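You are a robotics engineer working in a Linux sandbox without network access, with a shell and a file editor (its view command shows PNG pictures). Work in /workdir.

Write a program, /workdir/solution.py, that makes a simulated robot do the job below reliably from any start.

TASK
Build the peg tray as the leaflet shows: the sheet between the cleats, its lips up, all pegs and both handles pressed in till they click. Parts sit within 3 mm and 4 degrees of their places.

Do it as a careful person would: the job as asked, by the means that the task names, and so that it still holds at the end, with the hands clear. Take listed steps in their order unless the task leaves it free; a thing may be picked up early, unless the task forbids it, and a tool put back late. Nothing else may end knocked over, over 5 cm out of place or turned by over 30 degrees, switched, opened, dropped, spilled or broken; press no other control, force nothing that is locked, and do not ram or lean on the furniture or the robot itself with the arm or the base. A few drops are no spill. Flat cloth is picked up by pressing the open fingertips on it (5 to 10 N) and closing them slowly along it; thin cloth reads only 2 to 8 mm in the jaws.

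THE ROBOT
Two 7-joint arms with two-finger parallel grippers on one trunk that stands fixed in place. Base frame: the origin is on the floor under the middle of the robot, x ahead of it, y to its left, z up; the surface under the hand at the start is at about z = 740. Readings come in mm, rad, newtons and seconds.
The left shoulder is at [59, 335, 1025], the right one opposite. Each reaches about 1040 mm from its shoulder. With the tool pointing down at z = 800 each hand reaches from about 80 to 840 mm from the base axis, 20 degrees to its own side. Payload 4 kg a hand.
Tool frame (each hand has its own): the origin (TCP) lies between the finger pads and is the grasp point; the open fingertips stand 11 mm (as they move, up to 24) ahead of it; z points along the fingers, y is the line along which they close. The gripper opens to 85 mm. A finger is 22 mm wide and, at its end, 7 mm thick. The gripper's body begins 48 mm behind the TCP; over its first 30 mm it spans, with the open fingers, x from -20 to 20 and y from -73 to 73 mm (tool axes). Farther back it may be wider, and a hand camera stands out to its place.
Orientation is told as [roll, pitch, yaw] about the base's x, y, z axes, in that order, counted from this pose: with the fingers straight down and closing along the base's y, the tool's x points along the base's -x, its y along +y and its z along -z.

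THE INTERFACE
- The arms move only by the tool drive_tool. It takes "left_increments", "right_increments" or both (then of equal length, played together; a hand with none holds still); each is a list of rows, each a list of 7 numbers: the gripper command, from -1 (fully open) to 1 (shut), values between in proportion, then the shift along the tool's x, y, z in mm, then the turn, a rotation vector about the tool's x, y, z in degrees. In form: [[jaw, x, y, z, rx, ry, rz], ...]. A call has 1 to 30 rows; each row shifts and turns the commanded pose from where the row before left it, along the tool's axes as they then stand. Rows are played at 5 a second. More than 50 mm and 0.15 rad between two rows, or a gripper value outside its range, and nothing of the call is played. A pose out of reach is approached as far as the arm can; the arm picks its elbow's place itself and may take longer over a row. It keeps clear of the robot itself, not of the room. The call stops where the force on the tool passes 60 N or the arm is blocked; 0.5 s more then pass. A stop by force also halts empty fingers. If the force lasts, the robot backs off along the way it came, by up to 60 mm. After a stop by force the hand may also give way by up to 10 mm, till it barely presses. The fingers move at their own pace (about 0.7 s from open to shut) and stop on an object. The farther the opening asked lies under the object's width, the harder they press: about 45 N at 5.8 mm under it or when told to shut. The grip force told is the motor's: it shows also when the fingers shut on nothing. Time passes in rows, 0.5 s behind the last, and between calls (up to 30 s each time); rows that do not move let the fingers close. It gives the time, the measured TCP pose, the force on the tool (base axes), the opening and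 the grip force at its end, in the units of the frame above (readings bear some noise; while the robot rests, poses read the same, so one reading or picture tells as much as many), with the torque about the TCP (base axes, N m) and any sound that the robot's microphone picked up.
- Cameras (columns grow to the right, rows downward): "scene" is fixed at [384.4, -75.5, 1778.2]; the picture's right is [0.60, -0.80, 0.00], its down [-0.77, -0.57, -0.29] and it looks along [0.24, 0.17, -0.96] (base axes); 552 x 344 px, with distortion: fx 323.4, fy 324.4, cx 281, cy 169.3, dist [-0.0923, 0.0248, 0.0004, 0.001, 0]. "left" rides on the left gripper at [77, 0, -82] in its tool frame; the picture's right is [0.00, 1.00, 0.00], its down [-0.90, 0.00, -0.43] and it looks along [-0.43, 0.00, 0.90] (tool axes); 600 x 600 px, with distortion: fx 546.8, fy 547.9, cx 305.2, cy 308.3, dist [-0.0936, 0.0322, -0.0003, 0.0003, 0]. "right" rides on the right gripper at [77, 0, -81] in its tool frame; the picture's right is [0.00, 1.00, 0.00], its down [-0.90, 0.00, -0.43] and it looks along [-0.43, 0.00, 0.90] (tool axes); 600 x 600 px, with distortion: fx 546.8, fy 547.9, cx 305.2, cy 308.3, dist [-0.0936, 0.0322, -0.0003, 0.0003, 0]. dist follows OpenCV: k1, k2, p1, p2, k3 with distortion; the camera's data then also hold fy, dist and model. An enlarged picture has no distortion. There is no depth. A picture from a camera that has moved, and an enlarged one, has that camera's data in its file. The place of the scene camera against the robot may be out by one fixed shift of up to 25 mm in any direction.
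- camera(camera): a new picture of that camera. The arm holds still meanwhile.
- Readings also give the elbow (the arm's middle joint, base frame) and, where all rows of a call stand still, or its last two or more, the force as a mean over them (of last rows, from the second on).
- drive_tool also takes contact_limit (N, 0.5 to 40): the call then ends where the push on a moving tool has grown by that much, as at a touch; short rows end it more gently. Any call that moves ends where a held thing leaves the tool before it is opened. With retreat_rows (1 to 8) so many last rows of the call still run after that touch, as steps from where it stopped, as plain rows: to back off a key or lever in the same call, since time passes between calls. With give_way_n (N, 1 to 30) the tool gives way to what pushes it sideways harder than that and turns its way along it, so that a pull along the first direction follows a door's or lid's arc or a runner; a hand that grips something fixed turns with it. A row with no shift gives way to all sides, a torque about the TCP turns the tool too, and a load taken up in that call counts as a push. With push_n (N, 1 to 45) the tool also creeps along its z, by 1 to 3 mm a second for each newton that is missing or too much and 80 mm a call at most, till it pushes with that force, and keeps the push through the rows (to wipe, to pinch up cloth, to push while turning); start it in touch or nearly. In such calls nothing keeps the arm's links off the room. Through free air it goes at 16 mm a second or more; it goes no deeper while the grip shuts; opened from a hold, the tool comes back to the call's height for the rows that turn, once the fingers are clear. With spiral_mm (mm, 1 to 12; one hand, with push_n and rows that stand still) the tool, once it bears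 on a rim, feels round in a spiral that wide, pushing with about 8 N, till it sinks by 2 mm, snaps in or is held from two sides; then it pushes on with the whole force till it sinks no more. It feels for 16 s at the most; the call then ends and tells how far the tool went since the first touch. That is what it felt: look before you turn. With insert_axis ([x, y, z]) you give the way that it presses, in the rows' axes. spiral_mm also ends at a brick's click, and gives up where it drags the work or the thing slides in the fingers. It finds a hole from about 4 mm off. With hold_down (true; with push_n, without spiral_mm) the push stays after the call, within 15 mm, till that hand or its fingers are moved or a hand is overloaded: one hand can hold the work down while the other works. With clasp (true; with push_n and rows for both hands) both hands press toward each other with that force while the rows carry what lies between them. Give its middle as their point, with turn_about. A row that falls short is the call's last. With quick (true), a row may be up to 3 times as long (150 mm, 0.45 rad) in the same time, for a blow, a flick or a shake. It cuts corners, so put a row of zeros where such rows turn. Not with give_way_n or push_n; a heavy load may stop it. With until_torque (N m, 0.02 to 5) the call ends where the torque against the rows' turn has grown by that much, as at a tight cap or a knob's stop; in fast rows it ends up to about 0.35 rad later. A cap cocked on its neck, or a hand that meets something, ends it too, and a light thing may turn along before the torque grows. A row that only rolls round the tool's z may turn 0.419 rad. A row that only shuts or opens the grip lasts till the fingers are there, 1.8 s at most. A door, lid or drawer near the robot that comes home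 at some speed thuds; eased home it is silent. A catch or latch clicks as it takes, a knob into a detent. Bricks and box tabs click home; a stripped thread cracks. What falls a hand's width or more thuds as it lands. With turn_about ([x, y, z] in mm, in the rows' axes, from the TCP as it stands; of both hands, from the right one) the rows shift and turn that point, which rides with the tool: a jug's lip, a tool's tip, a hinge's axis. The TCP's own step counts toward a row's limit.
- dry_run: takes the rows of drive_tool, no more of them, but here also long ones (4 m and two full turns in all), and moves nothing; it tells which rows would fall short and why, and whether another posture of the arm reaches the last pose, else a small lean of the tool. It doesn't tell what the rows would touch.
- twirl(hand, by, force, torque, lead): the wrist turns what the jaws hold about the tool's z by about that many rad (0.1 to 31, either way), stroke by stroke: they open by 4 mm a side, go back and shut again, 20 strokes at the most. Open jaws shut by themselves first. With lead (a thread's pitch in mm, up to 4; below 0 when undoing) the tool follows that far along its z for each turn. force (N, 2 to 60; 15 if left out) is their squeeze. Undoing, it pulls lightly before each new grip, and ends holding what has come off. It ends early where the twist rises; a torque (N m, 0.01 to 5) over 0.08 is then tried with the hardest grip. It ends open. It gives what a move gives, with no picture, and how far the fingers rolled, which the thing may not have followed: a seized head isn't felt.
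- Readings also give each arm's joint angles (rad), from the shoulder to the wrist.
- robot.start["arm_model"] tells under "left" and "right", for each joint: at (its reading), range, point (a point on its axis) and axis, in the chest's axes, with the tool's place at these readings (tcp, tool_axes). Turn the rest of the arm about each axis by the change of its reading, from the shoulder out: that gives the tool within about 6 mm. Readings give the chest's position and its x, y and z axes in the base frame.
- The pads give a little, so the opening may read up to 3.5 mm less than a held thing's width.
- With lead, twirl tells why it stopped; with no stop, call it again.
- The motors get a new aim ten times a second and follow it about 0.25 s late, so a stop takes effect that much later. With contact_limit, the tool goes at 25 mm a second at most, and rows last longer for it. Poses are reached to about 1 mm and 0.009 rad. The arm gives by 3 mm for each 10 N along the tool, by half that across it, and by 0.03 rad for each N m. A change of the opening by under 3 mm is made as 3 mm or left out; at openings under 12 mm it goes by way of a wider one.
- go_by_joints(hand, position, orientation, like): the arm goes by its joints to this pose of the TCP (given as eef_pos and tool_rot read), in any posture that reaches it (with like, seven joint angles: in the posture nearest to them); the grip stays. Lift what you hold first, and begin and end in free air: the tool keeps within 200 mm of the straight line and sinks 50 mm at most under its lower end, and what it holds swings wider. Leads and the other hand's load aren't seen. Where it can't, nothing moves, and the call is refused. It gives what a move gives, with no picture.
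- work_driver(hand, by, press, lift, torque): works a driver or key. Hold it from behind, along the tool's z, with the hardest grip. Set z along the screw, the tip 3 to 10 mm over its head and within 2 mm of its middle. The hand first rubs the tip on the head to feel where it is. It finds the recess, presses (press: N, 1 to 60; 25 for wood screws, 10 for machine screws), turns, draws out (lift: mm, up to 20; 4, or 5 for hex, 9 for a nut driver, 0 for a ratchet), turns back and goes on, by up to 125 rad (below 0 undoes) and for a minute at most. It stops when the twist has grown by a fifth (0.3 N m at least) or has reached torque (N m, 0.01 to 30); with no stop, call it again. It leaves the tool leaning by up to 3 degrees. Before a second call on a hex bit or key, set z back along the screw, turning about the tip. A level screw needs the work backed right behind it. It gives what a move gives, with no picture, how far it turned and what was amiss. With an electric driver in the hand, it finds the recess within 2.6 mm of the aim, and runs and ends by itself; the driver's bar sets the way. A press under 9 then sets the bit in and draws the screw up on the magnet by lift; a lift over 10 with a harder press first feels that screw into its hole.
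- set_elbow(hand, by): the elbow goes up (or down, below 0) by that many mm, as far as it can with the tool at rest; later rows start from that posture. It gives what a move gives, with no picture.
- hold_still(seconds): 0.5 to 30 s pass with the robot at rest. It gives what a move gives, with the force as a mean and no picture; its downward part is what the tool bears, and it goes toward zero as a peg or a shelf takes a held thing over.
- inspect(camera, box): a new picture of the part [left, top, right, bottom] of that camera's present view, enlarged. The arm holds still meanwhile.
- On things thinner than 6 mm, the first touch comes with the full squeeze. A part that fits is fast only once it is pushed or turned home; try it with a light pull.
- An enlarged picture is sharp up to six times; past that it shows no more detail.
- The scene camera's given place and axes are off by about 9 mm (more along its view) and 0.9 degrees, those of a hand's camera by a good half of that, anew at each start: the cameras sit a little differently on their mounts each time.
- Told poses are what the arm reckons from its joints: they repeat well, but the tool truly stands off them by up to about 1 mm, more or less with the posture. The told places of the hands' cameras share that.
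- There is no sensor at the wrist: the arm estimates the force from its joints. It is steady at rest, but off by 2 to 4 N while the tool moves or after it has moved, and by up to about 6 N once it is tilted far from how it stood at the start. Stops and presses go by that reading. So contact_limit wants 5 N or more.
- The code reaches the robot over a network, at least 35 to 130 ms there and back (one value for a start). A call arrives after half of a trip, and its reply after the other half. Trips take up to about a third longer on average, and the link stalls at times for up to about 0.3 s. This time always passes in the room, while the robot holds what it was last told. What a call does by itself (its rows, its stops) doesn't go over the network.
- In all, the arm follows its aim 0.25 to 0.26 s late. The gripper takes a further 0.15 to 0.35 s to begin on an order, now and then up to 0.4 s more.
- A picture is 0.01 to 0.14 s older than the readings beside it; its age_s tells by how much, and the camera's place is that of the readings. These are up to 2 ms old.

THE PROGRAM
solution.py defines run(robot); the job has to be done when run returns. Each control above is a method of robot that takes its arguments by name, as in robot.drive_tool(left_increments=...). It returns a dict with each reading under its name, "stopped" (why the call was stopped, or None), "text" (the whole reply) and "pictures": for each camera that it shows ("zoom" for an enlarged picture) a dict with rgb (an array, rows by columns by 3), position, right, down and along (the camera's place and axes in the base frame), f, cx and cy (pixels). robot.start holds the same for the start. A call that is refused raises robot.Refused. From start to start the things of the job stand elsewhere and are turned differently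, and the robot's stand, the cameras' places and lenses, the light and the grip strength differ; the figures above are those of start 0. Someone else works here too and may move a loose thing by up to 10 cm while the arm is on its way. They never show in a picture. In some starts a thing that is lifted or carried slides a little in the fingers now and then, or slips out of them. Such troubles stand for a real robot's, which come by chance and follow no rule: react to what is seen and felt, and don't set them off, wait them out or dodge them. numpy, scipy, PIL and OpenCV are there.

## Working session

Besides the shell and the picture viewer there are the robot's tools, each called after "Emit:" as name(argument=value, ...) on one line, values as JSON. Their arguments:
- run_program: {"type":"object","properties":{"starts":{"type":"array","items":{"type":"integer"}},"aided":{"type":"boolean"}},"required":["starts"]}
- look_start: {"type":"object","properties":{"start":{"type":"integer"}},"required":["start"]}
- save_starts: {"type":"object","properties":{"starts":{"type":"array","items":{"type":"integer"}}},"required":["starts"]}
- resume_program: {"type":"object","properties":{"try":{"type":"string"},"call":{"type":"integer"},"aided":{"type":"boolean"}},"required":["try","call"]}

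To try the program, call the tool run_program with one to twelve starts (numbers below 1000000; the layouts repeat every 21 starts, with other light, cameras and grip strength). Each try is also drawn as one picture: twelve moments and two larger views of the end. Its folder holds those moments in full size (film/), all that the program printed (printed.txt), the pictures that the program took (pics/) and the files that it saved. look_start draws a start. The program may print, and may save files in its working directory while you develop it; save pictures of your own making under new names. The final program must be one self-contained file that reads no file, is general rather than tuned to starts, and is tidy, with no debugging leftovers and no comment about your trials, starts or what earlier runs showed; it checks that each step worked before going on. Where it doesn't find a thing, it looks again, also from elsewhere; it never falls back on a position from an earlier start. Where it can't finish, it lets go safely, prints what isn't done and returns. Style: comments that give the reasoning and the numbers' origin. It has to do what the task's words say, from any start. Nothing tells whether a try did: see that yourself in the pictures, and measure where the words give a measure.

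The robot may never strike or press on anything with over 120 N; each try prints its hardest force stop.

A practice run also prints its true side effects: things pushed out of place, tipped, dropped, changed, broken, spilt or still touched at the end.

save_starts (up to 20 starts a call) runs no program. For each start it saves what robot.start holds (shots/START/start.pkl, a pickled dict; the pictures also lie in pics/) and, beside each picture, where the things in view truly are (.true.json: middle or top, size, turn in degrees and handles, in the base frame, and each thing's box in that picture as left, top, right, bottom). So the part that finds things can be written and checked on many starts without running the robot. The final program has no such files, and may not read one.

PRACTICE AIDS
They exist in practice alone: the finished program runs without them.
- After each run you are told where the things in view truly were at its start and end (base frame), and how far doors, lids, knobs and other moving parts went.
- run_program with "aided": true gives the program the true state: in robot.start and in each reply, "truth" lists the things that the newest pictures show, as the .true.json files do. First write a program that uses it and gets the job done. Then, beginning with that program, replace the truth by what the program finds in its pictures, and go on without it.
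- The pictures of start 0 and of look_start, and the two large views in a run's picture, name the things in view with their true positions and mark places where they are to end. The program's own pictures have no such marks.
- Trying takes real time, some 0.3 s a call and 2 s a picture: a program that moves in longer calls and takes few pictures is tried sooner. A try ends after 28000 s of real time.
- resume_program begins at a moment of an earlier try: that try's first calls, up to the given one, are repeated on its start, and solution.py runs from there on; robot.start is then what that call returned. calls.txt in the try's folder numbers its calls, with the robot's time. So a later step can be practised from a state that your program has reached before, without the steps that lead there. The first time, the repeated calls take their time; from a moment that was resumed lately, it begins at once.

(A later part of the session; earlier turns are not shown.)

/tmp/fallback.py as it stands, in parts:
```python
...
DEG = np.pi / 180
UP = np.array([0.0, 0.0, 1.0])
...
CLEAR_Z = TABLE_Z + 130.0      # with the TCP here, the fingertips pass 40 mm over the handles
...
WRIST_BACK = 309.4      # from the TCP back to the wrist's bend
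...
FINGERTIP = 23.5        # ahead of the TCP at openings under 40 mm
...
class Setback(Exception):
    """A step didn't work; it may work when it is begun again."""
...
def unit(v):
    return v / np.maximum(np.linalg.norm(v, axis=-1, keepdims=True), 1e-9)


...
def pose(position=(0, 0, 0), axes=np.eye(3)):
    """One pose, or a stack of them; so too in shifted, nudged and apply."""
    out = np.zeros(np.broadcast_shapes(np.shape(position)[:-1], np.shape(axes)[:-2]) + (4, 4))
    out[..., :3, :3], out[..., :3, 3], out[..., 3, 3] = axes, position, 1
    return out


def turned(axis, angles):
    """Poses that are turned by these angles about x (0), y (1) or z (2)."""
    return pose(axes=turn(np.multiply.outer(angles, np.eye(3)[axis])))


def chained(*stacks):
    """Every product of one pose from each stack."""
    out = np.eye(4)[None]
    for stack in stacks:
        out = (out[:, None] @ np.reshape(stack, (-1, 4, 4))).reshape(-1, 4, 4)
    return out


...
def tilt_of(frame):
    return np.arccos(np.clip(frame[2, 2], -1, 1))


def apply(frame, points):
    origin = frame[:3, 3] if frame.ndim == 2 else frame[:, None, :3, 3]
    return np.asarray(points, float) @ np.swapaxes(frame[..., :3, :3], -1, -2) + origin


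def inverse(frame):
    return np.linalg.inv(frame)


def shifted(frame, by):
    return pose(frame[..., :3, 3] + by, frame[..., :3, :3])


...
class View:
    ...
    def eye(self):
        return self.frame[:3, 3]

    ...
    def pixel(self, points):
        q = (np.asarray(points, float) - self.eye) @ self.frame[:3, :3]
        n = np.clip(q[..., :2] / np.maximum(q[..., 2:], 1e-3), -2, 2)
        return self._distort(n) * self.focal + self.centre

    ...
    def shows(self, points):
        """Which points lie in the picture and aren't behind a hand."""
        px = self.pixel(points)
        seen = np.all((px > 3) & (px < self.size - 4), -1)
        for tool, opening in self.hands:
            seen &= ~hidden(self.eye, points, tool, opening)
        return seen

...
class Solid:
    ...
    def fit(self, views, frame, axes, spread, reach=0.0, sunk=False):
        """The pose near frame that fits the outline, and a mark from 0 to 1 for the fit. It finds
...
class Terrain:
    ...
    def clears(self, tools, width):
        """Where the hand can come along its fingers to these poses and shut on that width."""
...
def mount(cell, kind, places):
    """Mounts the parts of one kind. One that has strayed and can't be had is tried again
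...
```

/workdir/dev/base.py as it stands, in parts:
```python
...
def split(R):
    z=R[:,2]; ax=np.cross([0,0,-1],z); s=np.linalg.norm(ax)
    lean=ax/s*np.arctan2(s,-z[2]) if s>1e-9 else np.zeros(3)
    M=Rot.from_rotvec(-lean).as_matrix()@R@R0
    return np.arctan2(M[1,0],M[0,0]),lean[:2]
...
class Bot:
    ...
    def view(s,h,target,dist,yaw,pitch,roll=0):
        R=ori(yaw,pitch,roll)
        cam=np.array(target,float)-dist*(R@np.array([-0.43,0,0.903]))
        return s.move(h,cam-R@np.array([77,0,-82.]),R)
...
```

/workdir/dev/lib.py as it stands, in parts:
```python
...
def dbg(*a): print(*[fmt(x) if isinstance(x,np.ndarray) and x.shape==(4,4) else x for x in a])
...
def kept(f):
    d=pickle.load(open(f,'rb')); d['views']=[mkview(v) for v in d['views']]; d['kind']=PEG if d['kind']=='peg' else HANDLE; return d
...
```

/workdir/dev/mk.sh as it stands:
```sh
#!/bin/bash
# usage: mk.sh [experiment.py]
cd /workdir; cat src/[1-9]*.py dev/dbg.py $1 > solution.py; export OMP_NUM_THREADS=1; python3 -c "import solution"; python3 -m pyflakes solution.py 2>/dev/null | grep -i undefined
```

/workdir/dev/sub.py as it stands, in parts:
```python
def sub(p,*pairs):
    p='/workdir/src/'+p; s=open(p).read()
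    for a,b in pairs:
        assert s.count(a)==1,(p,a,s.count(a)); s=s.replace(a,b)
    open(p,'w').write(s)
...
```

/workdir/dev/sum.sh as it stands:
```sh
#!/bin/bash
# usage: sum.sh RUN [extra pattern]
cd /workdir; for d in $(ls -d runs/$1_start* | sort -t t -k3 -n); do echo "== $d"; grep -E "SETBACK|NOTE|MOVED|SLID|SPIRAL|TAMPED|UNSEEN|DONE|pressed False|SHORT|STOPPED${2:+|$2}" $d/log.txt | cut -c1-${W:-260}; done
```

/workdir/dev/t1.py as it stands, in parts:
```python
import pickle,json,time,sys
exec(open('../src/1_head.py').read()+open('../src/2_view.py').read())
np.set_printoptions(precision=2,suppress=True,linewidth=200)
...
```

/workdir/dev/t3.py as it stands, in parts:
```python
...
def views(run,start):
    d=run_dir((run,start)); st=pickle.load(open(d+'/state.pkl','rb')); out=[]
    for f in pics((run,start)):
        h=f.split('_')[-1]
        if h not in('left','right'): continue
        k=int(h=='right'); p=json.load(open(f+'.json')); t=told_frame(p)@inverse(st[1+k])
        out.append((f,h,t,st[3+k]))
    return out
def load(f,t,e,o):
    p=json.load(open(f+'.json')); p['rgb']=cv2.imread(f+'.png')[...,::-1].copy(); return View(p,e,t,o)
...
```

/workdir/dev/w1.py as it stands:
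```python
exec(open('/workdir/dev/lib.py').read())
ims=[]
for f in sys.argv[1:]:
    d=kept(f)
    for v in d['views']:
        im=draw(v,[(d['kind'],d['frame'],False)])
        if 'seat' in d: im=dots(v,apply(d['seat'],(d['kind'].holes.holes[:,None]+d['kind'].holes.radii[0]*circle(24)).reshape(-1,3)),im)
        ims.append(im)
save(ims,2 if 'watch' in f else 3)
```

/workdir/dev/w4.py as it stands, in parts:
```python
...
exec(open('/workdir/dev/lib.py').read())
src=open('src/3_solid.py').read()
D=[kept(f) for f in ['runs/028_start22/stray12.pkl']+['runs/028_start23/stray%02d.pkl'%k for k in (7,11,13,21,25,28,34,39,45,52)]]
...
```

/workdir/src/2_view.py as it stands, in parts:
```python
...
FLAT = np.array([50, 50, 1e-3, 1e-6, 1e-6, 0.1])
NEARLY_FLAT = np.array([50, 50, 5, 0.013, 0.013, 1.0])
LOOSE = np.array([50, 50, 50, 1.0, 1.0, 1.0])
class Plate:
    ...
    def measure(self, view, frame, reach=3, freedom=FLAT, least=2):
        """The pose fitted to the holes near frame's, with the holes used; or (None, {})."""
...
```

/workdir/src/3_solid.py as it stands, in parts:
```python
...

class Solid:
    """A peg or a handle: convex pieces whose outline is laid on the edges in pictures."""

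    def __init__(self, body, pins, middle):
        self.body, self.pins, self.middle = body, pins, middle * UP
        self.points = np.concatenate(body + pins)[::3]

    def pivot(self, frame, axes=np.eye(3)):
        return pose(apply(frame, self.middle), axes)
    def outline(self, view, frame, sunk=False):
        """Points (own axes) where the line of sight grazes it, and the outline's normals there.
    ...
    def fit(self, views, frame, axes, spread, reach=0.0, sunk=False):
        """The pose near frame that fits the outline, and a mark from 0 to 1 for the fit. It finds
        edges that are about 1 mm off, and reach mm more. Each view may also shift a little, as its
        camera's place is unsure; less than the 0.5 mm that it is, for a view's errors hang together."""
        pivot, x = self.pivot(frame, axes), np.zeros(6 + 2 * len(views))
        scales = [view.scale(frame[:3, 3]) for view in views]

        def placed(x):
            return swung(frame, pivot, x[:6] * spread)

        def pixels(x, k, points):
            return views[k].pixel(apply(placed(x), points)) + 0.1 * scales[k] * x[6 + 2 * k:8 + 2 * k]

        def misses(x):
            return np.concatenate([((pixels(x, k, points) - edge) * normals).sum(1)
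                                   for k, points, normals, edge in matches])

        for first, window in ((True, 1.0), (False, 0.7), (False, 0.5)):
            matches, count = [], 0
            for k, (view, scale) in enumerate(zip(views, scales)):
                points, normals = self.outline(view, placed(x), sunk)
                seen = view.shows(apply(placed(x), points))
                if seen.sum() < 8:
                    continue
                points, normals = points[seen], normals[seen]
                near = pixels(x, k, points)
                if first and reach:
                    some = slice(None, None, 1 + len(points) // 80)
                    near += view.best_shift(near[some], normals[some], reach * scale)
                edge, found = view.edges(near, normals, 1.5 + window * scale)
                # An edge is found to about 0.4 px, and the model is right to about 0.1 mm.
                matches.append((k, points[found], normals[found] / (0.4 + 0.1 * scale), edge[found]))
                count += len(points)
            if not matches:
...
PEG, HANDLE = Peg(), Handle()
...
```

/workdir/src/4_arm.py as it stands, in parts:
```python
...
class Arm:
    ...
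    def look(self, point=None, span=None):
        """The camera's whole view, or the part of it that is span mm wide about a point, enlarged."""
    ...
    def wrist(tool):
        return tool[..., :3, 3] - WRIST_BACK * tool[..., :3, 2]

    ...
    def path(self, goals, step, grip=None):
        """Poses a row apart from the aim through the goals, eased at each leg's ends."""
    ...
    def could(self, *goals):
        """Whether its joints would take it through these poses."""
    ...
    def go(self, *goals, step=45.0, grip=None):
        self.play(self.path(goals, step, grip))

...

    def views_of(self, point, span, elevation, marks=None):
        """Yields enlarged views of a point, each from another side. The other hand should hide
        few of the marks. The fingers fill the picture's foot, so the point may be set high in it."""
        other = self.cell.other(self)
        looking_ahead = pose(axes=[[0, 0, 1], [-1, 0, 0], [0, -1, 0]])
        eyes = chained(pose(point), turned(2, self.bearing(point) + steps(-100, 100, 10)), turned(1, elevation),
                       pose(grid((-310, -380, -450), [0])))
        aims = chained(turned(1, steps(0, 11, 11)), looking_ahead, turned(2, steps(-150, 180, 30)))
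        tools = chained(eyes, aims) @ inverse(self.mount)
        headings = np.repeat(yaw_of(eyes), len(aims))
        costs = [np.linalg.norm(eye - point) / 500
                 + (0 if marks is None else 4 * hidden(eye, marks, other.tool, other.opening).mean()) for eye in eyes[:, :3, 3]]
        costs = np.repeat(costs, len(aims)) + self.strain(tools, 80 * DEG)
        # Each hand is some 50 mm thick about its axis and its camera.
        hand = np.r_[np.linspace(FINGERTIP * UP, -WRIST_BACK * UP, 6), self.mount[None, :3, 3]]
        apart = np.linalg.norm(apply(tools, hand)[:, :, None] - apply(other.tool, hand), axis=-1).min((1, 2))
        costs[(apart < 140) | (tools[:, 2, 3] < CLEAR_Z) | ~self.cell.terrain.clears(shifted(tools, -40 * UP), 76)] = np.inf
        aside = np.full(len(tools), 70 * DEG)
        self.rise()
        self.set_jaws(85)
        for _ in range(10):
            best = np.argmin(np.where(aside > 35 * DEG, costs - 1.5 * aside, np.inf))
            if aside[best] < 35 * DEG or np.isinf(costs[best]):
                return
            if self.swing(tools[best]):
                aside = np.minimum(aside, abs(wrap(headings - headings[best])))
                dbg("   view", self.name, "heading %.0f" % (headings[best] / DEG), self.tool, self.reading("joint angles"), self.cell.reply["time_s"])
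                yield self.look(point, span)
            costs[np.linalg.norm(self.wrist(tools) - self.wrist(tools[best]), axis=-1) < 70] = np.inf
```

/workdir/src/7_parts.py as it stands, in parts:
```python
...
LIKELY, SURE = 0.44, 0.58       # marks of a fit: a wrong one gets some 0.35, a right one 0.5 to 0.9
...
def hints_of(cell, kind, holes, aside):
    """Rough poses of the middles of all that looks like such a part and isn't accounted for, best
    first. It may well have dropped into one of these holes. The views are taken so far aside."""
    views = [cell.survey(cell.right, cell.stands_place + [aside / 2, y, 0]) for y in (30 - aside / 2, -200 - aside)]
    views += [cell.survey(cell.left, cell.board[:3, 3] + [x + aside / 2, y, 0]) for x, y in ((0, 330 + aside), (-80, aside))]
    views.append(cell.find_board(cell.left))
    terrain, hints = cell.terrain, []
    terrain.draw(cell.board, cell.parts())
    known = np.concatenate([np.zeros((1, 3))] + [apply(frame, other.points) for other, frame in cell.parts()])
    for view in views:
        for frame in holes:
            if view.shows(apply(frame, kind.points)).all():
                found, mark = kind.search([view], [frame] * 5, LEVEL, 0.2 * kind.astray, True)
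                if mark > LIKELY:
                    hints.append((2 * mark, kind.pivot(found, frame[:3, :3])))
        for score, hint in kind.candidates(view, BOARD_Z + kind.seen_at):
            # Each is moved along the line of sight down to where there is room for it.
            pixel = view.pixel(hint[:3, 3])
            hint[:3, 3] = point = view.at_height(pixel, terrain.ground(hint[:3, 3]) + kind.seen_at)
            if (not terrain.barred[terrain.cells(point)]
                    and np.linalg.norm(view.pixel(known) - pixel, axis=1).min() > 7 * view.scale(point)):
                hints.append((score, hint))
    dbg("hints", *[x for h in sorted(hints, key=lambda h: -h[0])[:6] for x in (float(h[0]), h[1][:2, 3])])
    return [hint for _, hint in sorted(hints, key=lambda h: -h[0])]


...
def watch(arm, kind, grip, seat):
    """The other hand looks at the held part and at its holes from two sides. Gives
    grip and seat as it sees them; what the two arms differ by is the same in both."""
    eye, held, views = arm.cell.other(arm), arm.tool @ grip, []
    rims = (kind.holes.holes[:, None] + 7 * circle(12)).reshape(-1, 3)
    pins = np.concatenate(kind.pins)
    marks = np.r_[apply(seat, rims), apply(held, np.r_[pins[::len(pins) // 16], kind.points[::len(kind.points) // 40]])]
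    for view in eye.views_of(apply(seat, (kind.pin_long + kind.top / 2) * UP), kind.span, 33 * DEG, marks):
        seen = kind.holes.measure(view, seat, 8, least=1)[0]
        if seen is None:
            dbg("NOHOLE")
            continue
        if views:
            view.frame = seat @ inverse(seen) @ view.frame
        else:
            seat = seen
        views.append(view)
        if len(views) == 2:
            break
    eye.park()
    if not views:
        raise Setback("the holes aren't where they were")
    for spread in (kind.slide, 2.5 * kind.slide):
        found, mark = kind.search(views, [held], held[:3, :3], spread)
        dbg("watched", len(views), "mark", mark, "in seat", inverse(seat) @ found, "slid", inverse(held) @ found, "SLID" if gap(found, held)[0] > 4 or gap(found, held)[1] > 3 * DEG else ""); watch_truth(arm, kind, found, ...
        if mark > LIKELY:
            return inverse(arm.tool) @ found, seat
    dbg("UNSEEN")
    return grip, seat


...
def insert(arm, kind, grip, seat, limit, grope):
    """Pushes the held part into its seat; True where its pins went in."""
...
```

```bash
cd /workdir; cp -r src src_v6; cat dev/sub.py; python3 - <<'E'
import sys; sys.path.insert(0,'dev')
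from sub import *
sub('src/4_arm.py',
('''        # Each hand is some 50 mm thick about its axis and its camera.
        hand = np.r_[np.linspace(FINGERTIP * UP, -WRIST_BACK * UP, 6), self.mount[None, :3, 3]]
        apart = np.linalg.norm(apply(tools, hand)[:, :, None] - apply(other.tool, hand), axis=-1).min((1, 2))
        costs[(apart < 140) | (tools[:, 2, 3] < CLEAR_Z) | ~self.cell.terrain.clears(shifted(tools, -40 * UP), 76)] = np.inf
''','''        costs[~self.has_room(tools)] = np.inf
'''),
('''            if aside[best] < 35 * DEG or np.isinf(costs[best]):
                return
''','''            if aside[best] < 35 * DEG or np.isinf(costs[best]):
                break
'''),
('''            costs[np.linalg.norm(self.wrist(tools) - self.wrist(tools[best]), axis=-1) < 70] = np.inf
''','''            costs[np.linalg.norm(self.wrist(tools) - self.wrist(tools[best]), axis=-1) < 70] = np.inf
        # Where the joints find no way to another side, the hand edges round the point from its last view.
        for by in np.array([35, -35, 20, -20]) * DEG if aside.min() == 0 else ():
            way = chained(pose(point), turned(2, by * np.array([0.5, 1])), pose(-point) @ self.aim)
            if self.has_room(way).all() and self.could(*way):
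                self.go(*way)
                dbg("   ORBIT", self.name, by / DEG, self.tool)
                yield self.look(point, span)
                return
'''),
('''    def views_of(self,''','''    def has_room(self, tools):
        """Which of these poses keep the open hand 40 mm from the things on the table and from the
        other hand. Each hand is some 50 mm thick about its axis and its camera."""
        hand = np.r_[np.linspace(FINGERTIP * UP, -WRIST_BACK * UP, 6), self.mount[None, :3, 3]]
        other = apply(self.cell.other(self).tool, hand)
        apart = np.linalg.norm(apply(tools, hand)[:, :, None] - other, axis=-1).min((1, 2))
        return (apart > 140) & (tools[:, 2, 3] > CLEAR_Z) & self.cell.terrain.clears(shifted(tools, -40 * UP), 76)

    def views_of(self,'''))
sub('src/7_parts.py',
('''        seen = kind.holes.measure(view, seat, 8, least=1)[0]
''','''        # The spacing of two holes tells how far away they are, as that of the handle's legs does.
        seen = kind.holes.measure(view, seat, 8, ANY_HEIGHT, 1)[0]
'''),
('''        if views:
            view.frame = seat @ inverse(seen) @ view.frame
        else:
            seat = seen
''','''        if not views:
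            seat = shifted(seen, (seat - seen)[2, 3] * UP)
        view.frame = seat @ inverse(seen) @ view.frame
'''))
sub('src/2_view.py',('''NEARLY_FLAT =''','''ANY_HEIGHT = np.array([50, 50, 5, 1e-6, 1e-6, 0.1])
NEARLY_FLAT ='''))
E
cat > dev/w7.py <<'E'
exec(open('/workdir/dev/lib.py').read())
E=[]; ends=np.array([0,0,-11.])
for f in sorted(glob.glob('runs/03[48]_*/watch*.pkl')):
    d=pickle.load(open(f,'rb'))
    if len(d['views'])<2: continue
    d=kept(f); K=d['kind']; seat=d['seat']; ref=apply(inverse(seat)@d['frame'],ends); dz=[]
    for k,v in enumerate(d['views']):
        seen=K.holes.measure(v,seat,3,ANY_HEIGHT,1)[0]
        if seen is None: continue
        dz.append(seen[2,3]-seat[2,3]); v.frame=seat@inverse(seen)@v.frame
    h,m=K.fit(d['views'],d['frame'],d['frame'][:3,:3],K.slide); e=apply(inverse(seat)@h,ends)-ref; E.append(e)
    if abs(e).max()>0.4: print(f,K.name,np.array(dz),e,m)
E=np.array(E); print(len(E),np.sqrt((E**2).mean(0)))
E
export OMP_NUM_THREADS=1; python3 dev/w7.py
```

```text
def sub(p,*pairs):
    p='/workdir/src/'+p; s=open(p).read()
    for a,b in pairs:
        assert s.count(a)==1,(p,a,s.count(a)); s=s.replace(a,b)
    open(p,'w').write(s)
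def between(p,a,b,new):
    p='/workdir/src/'+p; s=open(p).read(); i=s.index(a); j=len(s) if b is None else s.index(b,i)
    open(p,'w').write(s[:i]+new+s[j:])Traceback (most recent call last):
  File "<stdin>", line 3, in <module>
  File "/workdir/dev/sub.py", line 2, in sub
    p='/workdir/src/'+p; s=open(p).read()
                           ~~~~^^^
FileNotFoundError: [Errno 2] No such file or directory: '/workdir/src/src/4_arm.py'
Traceback (most recent call last):
  File "/workdir/dev/w7.py", line 8, in <module>
    seen=K.holes.measure(v,seat,3,ANY_HEIGHT,1)[0]
                                  ^^^^^^^^^^
NameError: name 'ANY_HEIGHT' is not defined
```

```bash
cd /workdir; python3 - <<'E'
import sys; sys.path.insert(0,'dev')
from sub import *
sub('4_arm.py',
('''        # Each hand is some 50 mm thick about its axis and its camera.
        hand = np.r_[np.linspace(FINGERTIP * UP, -WRIST_BACK * UP, 6), self.mount[None, :3, 3]]
        apart = np.linalg.norm(apply(tools, hand)[:, :, None] - apply(other.tool, hand), axis=-1).min((1, 2))
        costs[(apart < 140) | (tools[:, 2, 3] < CLEAR_Z) | ~self.cell.terrain.clears(shifted(tools, -40 * UP), 76)] = np.inf
''','''        costs[~self.has_room(tools)] = np.inf
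'''),
('''            if aside[best] < 35 * DEG or np.isinf(costs[best]):
                return
''','''            if aside[best] < 35 * DEG or np.isinf(costs[best]):
                break
'''),
('''            costs[np.linalg.norm(self.wrist(tools) - self.wrist(tools[best]), axis=-1) < 70] = np.inf
''','''            costs[np.linalg.norm(self.wrist(tools) - self.wrist(tools[best]), axis=-1) < 70] = np.inf
        # Where the joints find no way to another side, the hand edges round the point from its last view.
        for by in np.array([35, -35, 20, -20]) * DEG if aside.min() == 0 else ():
            way = chained(pose(point), turned(2, by * np.array([0.5, 1])), pose(-point) @ self.aim)
            if self.has_room(way).all() and self.could(*way):
                self.go(*way)
                dbg("   ORBIT", self.name, by / DEG, self.tool)
                yield self.look(point, span)
                return
'''),
('''    def views_of(self,''','''    def has_room(self, tools):
        """Which of these poses keep the open hand 40 mm from the things on the table and from the
        other hand. Each hand is some 50 mm thick about its axis and its camera."""
        hand = np.r_[np.linspace(FINGERTIP * UP, -WRIST_BACK * UP, 6), self.mount[None, :3, 3]]
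        other = apply(self.cell.other(self).tool, hand)
        apart = np.linalg.norm(apply(tools, hand)[:, :, None] - other, axis=-1).min((1, 2))
        return (apart > 140) & (tools[:, 2, 3] > CLEAR_Z) & self.cell.terrain.clears(shifted(tools, -40 * UP), 76)

    def views_of(self,'''))
sub('7_parts.py',
('''        seen = kind.holes.measure(view, seat, 8, least=1)[0]
''','''        # The spacing of two holes tells how far away they are, as that of the handle's legs does.
        seen = kind.holes.measure(view, seat, 8, ANY_HEIGHT, 1)[0]
'''),
('''        if views:
            view.frame = seat @ inverse(seen) @ view.frame
        else:
            seat = seen
''','''        if not views:
            seat = shifted(seen, (seat - seen)[2, 3] * UP)
        view.frame = seat @ inverse(seen) @ view.frame
'''))
sub('2_view.py',('''NEARLY_FLAT =''','''ANY_HEIGHT = np.array([50, 50, 5, 1e-6, 1e-6, 0.1])
NEARLY_FLAT ='''))
E
export OMP_NUM_THREADS=1; python3 dev/w7.py
```

```text
runs/034_start44/watch06.pkl peg [-0.  0.] [-5.68 -1.4  -4.02] 0.4899471777086205
runs/034_start44/watch07.pkl peg [-0.  0.] [-6.03 -1.4  -3.84] 0.48981028715768626
runs/038_start39/watch11.pkl handle [ 1.11 -0.39] [ 0.2  -0.52 -0.61] 0.5894425049952733
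runs/038_start47/watch11.pkl handle [-0.81  0.  ] [ 0.07 -0.78  0.66] 0.654726948895301
60 [1.07 0.31 0.74]
```

```bash
cd /workdir; grep -n -B8 -A14 "#6 true" runs/034_start44/log.txt | grep -v REFUSED | cut -c1-250; export OMP_NUM_THREADS=1; python3 dev/w1.py runs/034_start44/watch06.pkl runs/034_start44/watch07.pkl
```

```text
49-   #5 true-believed [ 0.05 -0.02 -0.3 ] tilt 0
50-pressed False 13.7/0,-1,1 11.1/0,3,4 9.9/0,2,6 8.7/-1,2,8 at <[-0.1  0.1  8.7] y0.0 t0.2>
53-   view right heading 1 <[541.9 209.7 897.3] y-23.7 t26.6> [0.546, 0.991, -0.86, 1.162, 1.131, 1.004, 1.197] 428.50
55-   view right heading 71 <[652.4  79.5 900.5] y71.3 t20.4> [0.78, 0.99, 0.738, 0.953, -0.937, 1.222, -1.997] 438.70
56-watched 2 mark 0.00 in seat <[ 0.4 -0.  28.1] y0.0 t1.2> slid <[ 0.4 -0.6  0.2] y-0.0 t1.2> 
57:   #6 true-found [ 0.3  -0.79 -0.63] tilt 0 1.18 
58-watched 2 mark 0.00 in seat <[ 0.8 -0.  28.1] y0.0 t1.3> slid <[ 0.8 -0.6  0.2] y-0.0 t1.1> 
59-   #7 true-found [ 0.59 -0.82 -0.62] tilt 0 1.34 
60-UNSEEN
61-pressed True 12.7/0,0,-2 10.6/1,2,1 9.4/-2,2,5 6.6/2,0,6 5.9/-1,1,9 5.0/-2,1,12 4.4/-2,2,15 0.2/0,-1,14* at <[-0.1  0.4  0.2] y0.0 t0.5>
62-PART 5 237 465.40
63-plan left stop 0 cost 1.22 true True hold <[ 0.2  0.  26.6] y0.0 t15.0> pick <[ 605.  -197.8  784.6] y138.3 t15.0> put <[806.  134.4 784.6] y161.4 t15.0> goal tilt 0.00
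64-refit <[ 604.5 -198.5  758. ] y138.3 t0.0> 0.95
65-grasped 25.20 34.60 [1.1 0.5 1.5]
66-lifts [ 2  2  5 11 17 23 27 33 33 33 27 25 19 13  7  1  0  0  0  1  7 13 13 13 12 12  6  0]
67-own 0.51 <[-0.1 -0.   0. ] y0.0 t0.0>
68-   #8 true-believed [ 0.2   0.26 -0.4 ] tilt 0
69-pressed False 13.6/1,1,-0 10.5/1,0,2 9.8/-1,1,5 8.7/0,1,6 at <[-0.3  0.1  8.7] y-0.0 t0.6>
71-   view right heading 2 <[529.5 124.4 976.2] y2.1 t20.7> [0.476, 0.908, -1.026, 1.098, 1.096, 1.4, 1.787] 524.70
```

View /tmp/a.png

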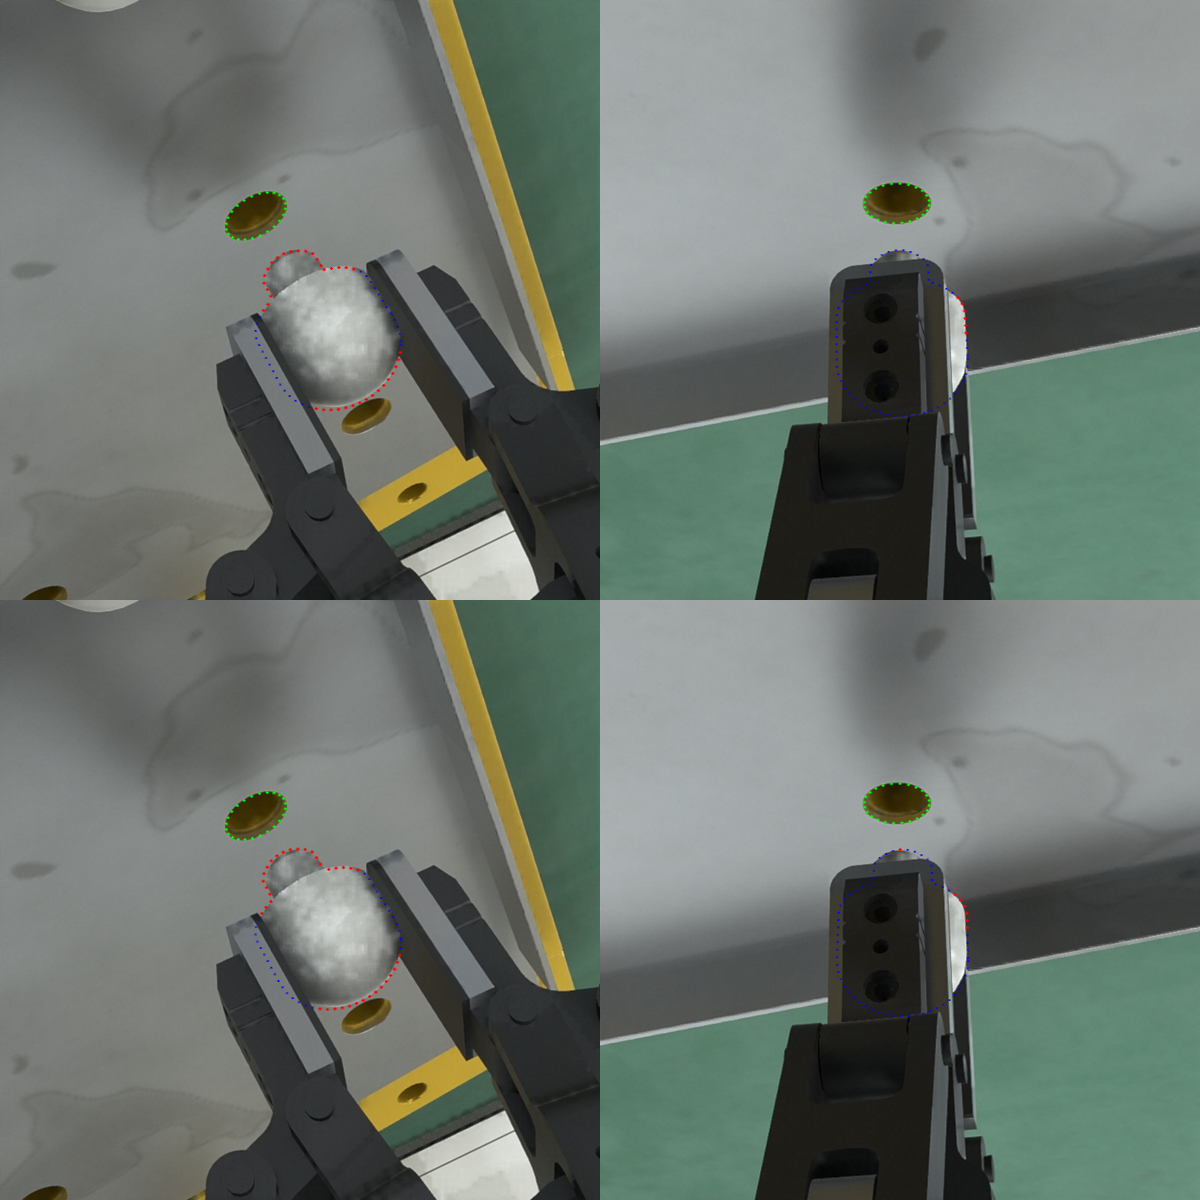

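```bash
cd /workdir; export OMP_NUM_THREADS=1 OPENBLAS_NUM_THREADS=1; ls runs/*/stray*.pkl | wc -l; ls runs/0[23]*/watch*.pkl | wc -l; ls runs/03*/own*.pkl | wc -l; cat dev/b3.py | head -30
python3 - <<'E'
import sys; sys.path.insert(0,'dev')
from sub import *
sub('3_solid.py',
('''        edges that are about 1 mm off, and reach mm more. Each view may also shift a little, as its
        camera's place is unsure; less than the 0.5 mm that it is, for a view's errors hang together."""
        pivot, x = self.pivot(frame, axes), np.zeros(6 + 2 * len(views))
''','''        edges that are about 1 mm off, and reach mm more. Each view may also shift a little, as its
        camera's place is unsure; less than the 0.5 mm that it is, for a view's errors hang together.
        Blur and glints may swell an outline by 0.3 mm, which isn't to be taken for a nearer part."""
        pivot, x = self.pivot(frame, axes), np.zeros(6 + 3 * len(views))
'''),
('''        def pixels(x, k, points):
            return views[k].pixel(apply(placed(x), points)) + 0.1 * scales[k] * x[6 + 2 * k:8 + 2 * k]
''','''        def pixels(x, k, points, normals):
            *shift, swell = scales[k] * x[6:].reshape(-1, 3)[k] * [0.1, 0.1, SWELL]
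            return views[k].pixel(apply(placed(x), points)) + shift + swell * unit(normals)
'''),
('((pixels(x, k, points) - edge)','((pixels(x, k, points, normals) - edge)'),
('near = pixels(x, k, points)','near = pixels(x, k, points, normals)'),
('class Solid:','SWELL = 0.3\n\n\nclass Solid:'))
E
cat > dev/w8.py <<'E'
exec(open('/workdir/dev/lib.py').read())
import collections
R=collections.defaultdict(list); SW=[0.0,0.3]
for f in sorted(glob.glob('runs/03*/watch*.pkl')):
    d=kept(f); K=d['kind']; ends=np.array([0,0,-K.pin_long])
    if len(d['views'])<2 or (K is HANDLE and hash(f)%3): continue
    for SWELL in SW:
        h,m=K.fit(d['views'],d['frame'],d['frame'][:3,:3],K.slide); ref=apply(d['frame'],ends)
        R[K.name,'two',SWELL].append([np.linalg.norm(apply(h,ends)-ref),m])
        for v in d['views']:
            h,m=K.fit([v],d['frame'],d['frame'][:3,:3],K.slide); R[K.name,'one',SWELL].append([np.linalg.norm(apply(h,ends)-ref),m])
for k,e in sorted(R.items()):
    e=np.array(e); print(k,len(e),'err 50/90/max',np.percentile(e[:,0],[50,90,100]),'mark 0/10/50',np.percentile(e[:,1],[0,10,50]))
E
cat > dev/w9.py <<'E'
exec(open('/workdir/dev/lib.py').read())
import collections
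R=collections.defaultdict(list); SW=[0.0,0.3]
for f in sorted(glob.glob('runs/0[23]*/stray*.pkl')):
    d=kept(f); K=d['kind']; t=d.get('truth')
    if not t: continue
    def err(fr): return np.linalg.norm(np.array(t['centre'])-apply(fr,[0,0,3.5 if K is PEG else 19]))
    right=err(d['frame'])<4 and abs(t['tilt']-tilt_of(d['frame'])/DEG)<10
    for SWELL in SW:
        h,m=K.fit(d['views'],d['frame'],np.eye(3),0.4*K.astray); R[K.name,bool(right),SWELL].append([err(h),m])
for k,e in sorted(R.items()):
    e=np.array(e); print(k,len(e),'err 50/90/max',np.percentile(e[:,0],[50,90,100]),'mark 0/10/50/90/100',np.percentile(e[:,1],[0,10,50,90,100]))
E
(python3 dev/w8.py > /tmp/w8.txt 2>&1 &) ; timeout 550 python3 dev/w9.py; sleep 5; cat /tmp/w8.txt
```

```text
306
166
199
exec(open('/workdir/dev/lay.py').read())
L=layouts()
for d in sorted(glob.glob('/workdir/runs/0[2-9]*'))[int(sys.argv[1])::2]:
    if not os.path.exists(d+'/state.pkl'): continue
    st=pickle.load(open(d+'/state.pkl','rb')); s=int(d.split('start')[1])%21
    if len(st)!=5 or s>19: continue
    for f in sorted(glob.glob(d+'/pics/*right.json')):
        p=json.load(open(f))
        if p['along'][2]<-0.97 and p['position'][2]>1120 and abs(p['position'][1]-st[0][1,3]+300)<25: break
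    else: continue
    v=lp(f[:-5],st[4]); t=time.time(); H=handles_in(v); t=time.time()-t
    T=np.array([h['centre'] for h in L[s]['handles']])[:,:2]
    print(d[-13:],len(pegs_in(v)),'%.1fs'%t,[(np.round(min(T-h[:2,3],key=np.linalg.norm),1).tolist(),round((yaw_of(h)/DEG+90)%180-90,1),round(HANDLE.fit([v],h,LEVEL,ON_TOP,0,True)[1],2)) for h in H],flush=True)
('handle', 'one', 0.0) 34 err 50/90/max [1.63 4.98 5.69] mark 0/10/50 [0.58 0.6  0.65]
('handle', 'one', 0.3) 34 err 50/90/max [1.89 5.59 9.15] mark 0/10/50 [0.56 0.6  0.66]
('handle', 'two', 0.0) 17 err 50/90/max [0.01 0.03 0.15] mark 0/10/50 [0.58 0.6  0.64]
('handle', 'two', 0.3) 17 err 50/90/max [0.11 0.27 0.38] mark 0/10/50 [0.6  0.61 0.64]
('peg', 'one', 0.0) 90 err 50/90/max [1.83 6.46 8.42] mark 0/10/50 [0.   0.61 0.69]
('peg', 'one', 0.3) 90 err 50/90/max [0.57 3.37 4.51] mark 0/10/50 [0.   0.62 0.7 ]
('peg', 'two', 0.0) 45 err 50/90/max [0.04 0.14 7.33] mark 0/10/50 [0.49 0.55 0.61]
('peg', 'two', 0.3) 45 err 50/90/max [0.24 0.74 3.38] mark 0/10/50 [0.54 0.59 0.67]
```

```bash
cd /workdir; export OMP_NUM_THREADS=1 OPENBLAS_NUM_THREADS=1; cat > dev/w9.py <<'E'
exec(open('/workdir/dev/lib.py').read())
for f in sorted(glob.glob('runs/0[23]*/stray*.pkl'))[int(sys.argv[1])::2]:
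    d=kept(f); K=d['kind']; t=d.get('truth')
    if not t: continue
    def err(fr): return np.linalg.norm(np.array(t['centre'])-apply(fr,[0,0,3.5 if K is PEG else 19]))
    right=err(d['frame'])<4 and abs(t['tilt']-tilt_of(d['frame'])/DEG)<10
    if right and K is HANDLE and hash(f)%3: continue
    out=[]
    for SWELL in (0.0,0.3):
        h,m=K.fit(d['views'],d['frame'],np.eye(3),0.4*K.astray); out+=[err(h),m]
    print(f,K.name,int(right),*np.round(out,3),flush=True)
E
(timeout 560 python3 dev/w9.py 0 > /tmp/w9a.txt 2>&1 &) ; timeout 560 python3 dev/w9.py 1 > /tmp/w9b.txt 2>&1; sleep 3; python3 - <<'E'
import numpy as np,collections
np.set_printoptions(precision=2,suppress=True)
R=collections.defaultdict(list)
for l in open('/tmp/w9a.txt').readlines()+open('/tmp/w9b.txt').readlines():
    p=l.split()
    if len(p)==7: R[p[1],p[2]].append(list(map(float,p[3:])))
    else: print(l)
for k,e in sorted(R.items()):
    e=np.array(e)
    for j in (0,2): print(k,len(e),j,'err',np.percentile(e[:,j],[50,90]),'mark',np.percentile(e[:,j+1],[0,10,50,90,100]))
E
```

```text
('handle', '0') 103 0 err [284.03 416.12] mark [0.19 0.3  0.36 0.41 0.49]
('handle', '0') 103 2 err [284.38 416.57] mark [0.19 0.32 0.39 0.45 0.56]
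('handle', '1') 20 0 err [0.95 1.31] mark [0.56 0.59 0.67 0.71 0.72]
('handle', '1') 20 2 err [0.91 1.48] mark [0.6  0.63 0.69 0.72 0.74]
('peg', '0') 77 0 err [150.85 408.76] mark [0.18 0.23 0.29 0.32 0.49]
('peg', '0') 77 2 err [151.69 408.59] mark [0.17 0.24 0.3  0.33 0.51]
('peg', '1') 55 0 err [1.14 1.48] mark [0.71 0.76 0.83 0.88 0.91]
('peg', '1') 55 2 err [1.13 1.48] mark [0.71 0.77 0.83 0.88 0.9 ]
```

```bash
cd /workdir; export OMP_NUM_THREADS=1 OPENBLAS_NUM_THREADS=1; cp src_v6/3_solid.py src/3_solid.py; cat > /tmp/v.py <<'E'
exec(open('/workdir/dev/lib.py').read())
out=[]
for f in sorted(glob.glob('runs/03*/watch*.pkl')):
    d=kept(f); K=d['kind']
    out.append((K.name,sorted(round(float(v.shows(apply(d['frame'],K.outline(v,d['frame'])[0])).mean()),2) for v in d['views'])))
for n in ('peg','handle'): print(n,sorted(o[1] for o in out if o[0]==n)[:25])
E
python3 /tmp/v.py
```

```text
peg [[0.09, 0.56], [0.11, 0.56], [0.2, 0.56], [0.23, 0.56], [0.32, 0.53], [0.36, 0.61], [0.38, 0.45], [0.38, 0.55], [0.38, 0.74], [0.39, 0.64], [0.41, 0.56], [0.45, 0.59], [0.46, 0.63], [0.47, 0.53], [0.47, 0.59], [0.47, 0.61], [0.47, 0.62], [0.48, 0.61], [0.48, 0.61], [0.49, 0.61], [0.49, 0.64], [0.51, 0.59], [0.51, 0.64], [0.52], [0.52, 0.59]]
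handle [[0.33, 0.56], [0.46, 0.85], [0.5, 0.87], [0.51, 0.88], [0.52, 0.83], [0.54], [0.55, 0.69], [0.55, 0.8], [0.55, 0.84], [0.55, 0.91], [0.56], [0.56, 0.69], [0.56, 0.69], [0.56, 0.71], [0.56, 0.72], [0.56, 0.72], [0.56, 0.82], [0.56, 0.84], [0.57, 0.7], [0.57, 0.82], [0.58], [0.58, 0.61], [0.58, 0.64], [0.58, 0.66], [0.58, 0.71]]
```

```bash
cd /workdir; python3 - <<'E'
import sys; sys.path.insert(0,'dev')
from sub import *
sub('7_parts.py',
('''        if seen is None:
            dbg("NOHOLE")
''','''        if seen is None or view.shows(apply(held, kind.outline(view, held)[0])).mean() < 0.18:
            dbg("NOHOLE" if seen is None else "BLIND")
'''),
('''        raise Setback("the holes aren't where they were")
''','''        raise Setback("it isn't to be seen with its holes")
'''),
('''        if mark > LIKELY:
            return inverse(arm.tool) @ found, seat
''','''        if mark > LIKELY:
            if kind is PEG and len(views) == 1:     # its size is too poor a measure of its distance
                sight = unit(found[:3, 3] - views[0].eye)
                found = shifted(found, sight * (sight @ (held - found)[:3, 3]))
            return inverse(arm.tool) @ found, seat
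'''))
E
dev/mk.sh
```

```text
(no output)
```

Emit:
run_program(starts=[54,57,21,33,44,36], aided=true)

```text
start 54: the program ran to its end; ended at 741 s after 421 calls; force stops 0; side effects: none; picture: runs/041_start54/film.png
truly, at the start (base frame, mm): tray board middle [711.0, 255.0, 750.0], turned -92.0 degrees; facing sheet middle [738.0, 602.0, 749.0], turned 6.0 degrees; locating peg middle [555.0, -52.0, 761.0], turned -90.0 degrees; locating peg middle [555.0, -100.0, 761.0], turned -90.0 degrees; locating peg middle [555.0, -148.0, 761.0], turned -90.0 degrees; locating peg middle [605.0, -52.0, 761.0], turned -90.0 degrees; locating peg middle [605.0, -100.0, 761.0], turned -90.0 degrees; locating peg middle [605.0, -148.0, 761.0], turned -90.0 degrees; carrying handle middle [740.0, -65.0, 775.0], turned -90.0 degrees; carrying handle middle [740.0, -135.0, 775.0], turned -90.0 degrees
truly, at the end (base frame, mm): tray board middle [712.0, 255.0, 750.0], turned -92.0 degrees; facing sheet middle [712.0, 256.0, 765.0], turned -92.0 degrees; locating peg middle [660.0, 157.0, 761.0], turned -62.0 degrees; locating peg middle [663.0, 257.0, 761.0], turned -62.0 degrees; locating peg middle [667.0, 357.0, 761.0], turned -50.0 degrees; locating peg middle [758.0, 154.0, 761.0], turned -61.0 degrees; locating peg middle [761.0, 254.0, 761.0], turned -51.0 degrees; locating peg middle [765.0, 354.0, 761.0], turned -52.0 degrees; carrying handle middle [718.0, 412.0, 775.0], turned -92.0 degrees; carrying handle middle [707.0, 99.0, 775.0], turned -92.0 degrees
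The tray is built.

start 57: the program ran to its end; ended at 710 s after 393 calls; force stops 0; side effects: none; picture: runs/041_start57/film.png
truly, at the start (base frame, mm): tray board middle [737.0, 67.0, 750.0], turned 97.0 degrees; facing sheet middle [686.0, 496.0, 749.0], turned -44.0 degrees; locating peg middle [555.0, -152.0, 761.0], turned -90.0 degrees; locating peg middle [555.0, -200.0, 761.0], turned -90.0 degrees; locating peg middle [555.0, -248.0, 761.0], turned -90.0 degrees; locating peg middle [605.0, -152.0, 761.0], turned -90.0 degrees; locating peg middle [605.0, -200.0, 761.0], turned -90.0 degrees; locating peg middle [605.0, -248.0, 761.0], turned -90.0 degrees; carrying handle middle [740.0, -165.0, 775.0], turned -90.0 degrees; carrying handle middle [740.0, -235.0, 775.0], turned -90.0 degrees
truly, at the end (base frame, mm): tray board middle [737.0, 67.0, 750.0], turned 97.0 degrees; facing sheet middle [737.0, 67.0, 765.0], turned -83.0 degrees; locating peg middle [701.0, -39.0, 762.0], turned -98.0 degrees; locating peg middle [689.0, 60.0, 761.0], turned -66.0 degrees; locating peg middle [676.0, 159.0, 762.0], turned -53.0 degrees; locating peg middle [799.0, -26.0, 761.0], turned -79.0 degrees; locating peg middle [786.0, 73.0, 761.0], turned -64.0 degrees; locating peg middle [773.0, 172.0, 761.0], turned -54.0 degrees; carrying handle middle [717.0, 222.0, 775.0], turned -83.0 degrees; carrying handle middle [757.0, -89.0, 775.0], turned -83.0 degrees
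The tray is built.

start 21: the program ran to its end; ended at 708 s after 411 calls; force stops 0; side effects: none; picture: runs/041_start21/film.png
truly, at the start (base frame, mm): tray board middle [682.0, 187.0, 750.0], turned -110.0 degrees; facing sheet middle [685.0, 534.0, 749.0], turned 174.0 degrees; locating peg middle [555.0, -52.0, 761.0], turned -90.0 degrees; locating peg middle [555.0, -100.0, 761.0], turned -90.0 degrees; locating peg middle [555.0, -148.0, 761.0], turned -90.0 degrees; locating peg middle [605.0, -52.0, 761.0], turned -90.0 degrees; locating peg middle [605.0, -100.0, 761.0], turned -90.0 degrees; locating peg middle [605.0, -148.0, 761.0], turned -90.0 degrees; carrying handle middle [740.0, -65.0, 775.0], turned -90.0 degrees; carrying handle middle [740.0, -135.0, 775.0], turned -90.0 degrees
truly, at the end (base frame, mm): tray board middle [684.0, 188.0, 750.0], turned -111.0 degrees; facing sheet middle [684.0, 188.0, 765.0], turned -110.0 degrees; locating peg middle [603.0, 111.0, 762.0], turned -70.0 degrees; locating peg middle [638.0, 205.0, 761.0], turned -60.0 degrees; locating peg middle [673.0, 298.0, 762.0], turned -42.0 degrees; locating peg middle [694.0, 77.0, 762.0], turned -71.0 degrees; locating peg middle [729.0, 170.0, 761.0], turned -61.0 degrees; locating peg middle [765.0, 264.0, 761.0], turned -61.0 degrees; carrying handle middle [739.0, 335.0, 775.0], turned -111.0 degrees; carrying handle middle [628.0, 41.0, 775.0], turned -111.0 degrees
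sheet: the sheet isn't where it was
The tray is built.

start 33: the program ran to its end; ended at 720 s after 414 calls; force stops 0; side effects: none; picture: runs/041_start33/film.png
truly, at the start (base frame, mm): tray board middle [711.0, 255.0, 750.0], turned -92.0 degrees; facing sheet middle [738.0, 602.0, 749.0], turned 6.0 degrees; locating peg middle [555.0, -52.0, 761.0], turned -90.0 degrees; locating peg middle [555.0, -100.0, 761.0], turned -90.0 degrees; locating peg middle [555.0, -148.0, 761.0], turned -90.0 degrees; locating peg middle [605.0, -52.0, 761.0], turned -90.0 degrees; locating peg middle [605.0, -100.0, 761.0], turned -90.0 degrees; locating peg middle [605.0, -148.0, 761.0], turned -90.0 degrees; carrying handle middle [740.0, -65.0, 775.0], turned -90.0 degrees; carrying handle middle [740.0, -135.0, 775.0], turned -90.0 degrees
truly, at the end (base frame, mm): tray board middle [712.0, 255.0, 750.0], turned -92.0 degrees; facing sheet middle [712.0, 255.0, 765.0], turned -92.0 degrees; locating peg middle [660.0, 157.0, 761.0], turned -60.0 degrees; locating peg middle [663.0, 257.0, 761.0], turned -61.0 degrees; locating peg middle [666.0, 357.0, 761.0], turned -50.0 degrees; locating peg middle [758.0, 154.0, 761.0], turned -71.0 degrees; locating peg middle [761.0, 254.0, 762.0], turned -62.0 degrees; locating peg middle [764.0, 353.0, 762.0], turned -50.0 degrees; carrying handle middle [717.0, 412.0, 775.0], turned -92.0 degrees; carrying handle middle [707.0, 98.0, 775.0], turned -92.0 degrees
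The tray is built.

start 44: the program ran to its end; ended at 696 s after 397 calls; force stops 0; side effects: none; picture: runs/041_start44/film.png
truly, at the start (base frame, mm): tray board middle [705.0, 181.0, 750.0], turned 1.0 degrees; facing sheet middle [738.0, 419.0, 749.0], turned -179.0 degrees; locating peg middle [555.0, -102.0, 761.0], turned -90.0 degrees; locating peg middle [555.0, -150.0, 761.0], turned -90.0 degrees; locating peg middle [555.0, -198.0, 761.0], turned -90.0 degrees; locating peg middle [605.0, -102.0, 761.0], turned -90.0 degrees; locating peg middle [605.0, -150.0, 761.0], turned -90.0 degrees; locating peg middle [605.0, -198.0, 761.0], turned -90.0 degrees; carrying handle middle [740.0, -115.0, 775.0], turned -90.0 degrees; carrying handle middle [740.0, -185.0, 775.0], turned -90.0 degrees
truly, at the end (base frame, mm): tray board middle [705.0, 181.0, 750.0], turned 1.0 degrees; facing sheet middle [705.0, 180.0, 765.0], turned -179.0 degrees; locating peg middle [604.0, 227.0, 762.0], turned -58.0 degrees; locating peg middle [704.0, 230.0, 761.0], turned -57.0 degrees; locating peg middle [804.0, 232.0, 762.0], turned -49.0 degrees; locating peg middle [606.0, 129.0, 761.0], turned -69.0 degrees; locating peg middle [706.0, 132.0, 762.0], turned -68.0 degrees; locating peg middle [806.0, 134.0, 761.0], turned -67.0 degrees; carrying handle middle [862.0, 184.0, 775.0], turned 1.0 degrees; carrying handle middle [548.0, 177.0, 775.0], turned 1.0 degrees
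The tray is built.

start 36: the program ran to its end; ended at 1033 s after 509 calls; force stops 0; side effects: none; picture: runs/041_start36/film.png
truly, at the start (base frame, mm): tray board middle [737.0, 67.0, 750.0], turned 97.0 degrees; facing sheet middle [686.0, 496.0, 749.0], turned -44.0 degrees; locating peg middle [555.0, -152.0, 761.0], turned -90.0 degrees; locating peg middle [555.0, -200.0, 761.0], turned -90.0 degrees; locating peg middle [555.0, -248.0, 761.0], turned -90.0 degrees; locating peg middle [605.0, -152.0, 761.0], turned -90.0 degrees; locating peg middle [605.0, -200.0, 761.0], turned -90.0 degrees; locating peg middle [605.0, -248.0, 761.0], turned -90.0 degrees; carrying handle middle [740.0, -165.0, 775.0], turned -90.0 degrees; carrying handle middle [740.0, -235.0, 775.0], turned -90.0 degrees
truly, at the end (base frame, mm): tray board middle [737.0, 67.0, 750.0], turned 97.0 degrees; facing sheet middle [737.0, 67.0, 765.0], turned -83.0 degrees; locating peg middle [702.0, -38.0, 761.0], turned -110.0 degrees; locating peg middle [688.0, 61.0, 761.0], turned -62.0 degrees; locating peg middle [676.0, 160.0, 762.0], turned -52.0 degrees; locating peg middle [799.0, -26.0, 761.0], turned -78.0 degrees; locating peg middle [786.0, 74.0, 761.0], turned -73.0 degrees; locating peg middle [773.0, 173.0, 761.0], turned -57.0 degrees; carrying handle middle [717.0, 223.0, 775.0], turned -83.0 degrees; carrying handle middle [758.0, -89.0, 775.0], turned -83.0 degrees
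peg: it slipped out of the jaws
The tray is built.
```

```bash
cd /workdir; W=230 dev/sum.sh 041 "ORBIT|BLIND|NOHOLE|WRONG|watched 1"
```

```text
== runs/041_start21
      MOVED [35] facing sheet [685. 534. 749.] [722. 486. 749.] 172.00
SETBACK sheet the sheet isn't where it was 35 
   ORBIT right 20.00 <[706.  174.4 908.2] y109.5 t26.7>
DONE True 708.30 {'go_by_joints': [31, 102.4], 'drive_tool': [316, 659.6], 'camera': [35, 58.8], 'dry_run': [11, 10.6], 'inspect': [18, 25.8]} 107.87
== runs/041_start33
   ORBIT right -35.00 <[522.7 302.7 945.6] y55.8 t26.8>
   ORBIT left 35.00 <[617.2 229.7 911.3] y-55.2 t20.5>
DONE True 720.10 {'go_by_joints': [39, 153.5], 'drive_tool': [314, 646.9], 'camera': [30, 47.2], 'dry_run': [11, 10.2], 'inspect': [20, 31.2]} 105.77
== runs/041_start36
      NOTE [133 drive_tool 277.7] stopped in row 18 (right hand): the held thing left the tool; the commanded pose is now the measured one
SETBACK peg it slipped out of the jaws 133 
   #2 true-found [-16.89  21.39  18.06] tilt 0 WRONG
   ORBIT left -35.00 <[560.7  47.2 897.2] y-0.3 t26.3>
watched 2 mark 0.62 in seat <[-0.1 -1.1 31. ] y0.6 t3.1> slid <[-0.8 -1.9  6. ] y0.5 t2.9> SLID
DONE True 1032.50 {'go_by_joints': [65, 218.5], 'drive_tool': [358, 740.0], 'camera': [36, 58.4], 'dry_run': [12, 37.5], 'inspect': [36, 48.7], 'hold_still': [2, 8.7]} 217.17
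== runs/041_start44
DONE True 695.60 {'go_by_joints': [21, 90.9], 'drive_tool': [315, 659.9], 'camera': [35, 58.1], 'dry_run': [8, 8.4], 'inspect': [18, 26.9]} 101.41
== runs/041_start54
   ORBIT right -35.00 <[522.4 302.9 944.7] y55.7 t26.9>
   ORBIT left 35.00 <[616.7 230.1 910.5] y-54.9 t20.6>
DONE True 741.10 {'go_by_joints': [35, 101.9], 'drive_tool': [323, 671.0], 'camera': [34, 57.3], 'dry_run': [11, 10.7], 'inspect': [18, 27.7]} 99.30
== runs/041_start57
   ORBIT right 20.00 <[716.2  61.9 910.5] y90.2 t20.7>
DONE True 710.00 {'go_by_joints': [27, 111.8], 'drive_tool': [307, 662.8], 'camera': [31, 52.7], 'dry_run': [10, 8.9], 'inspect': [18, 26.6]} 104.34
```

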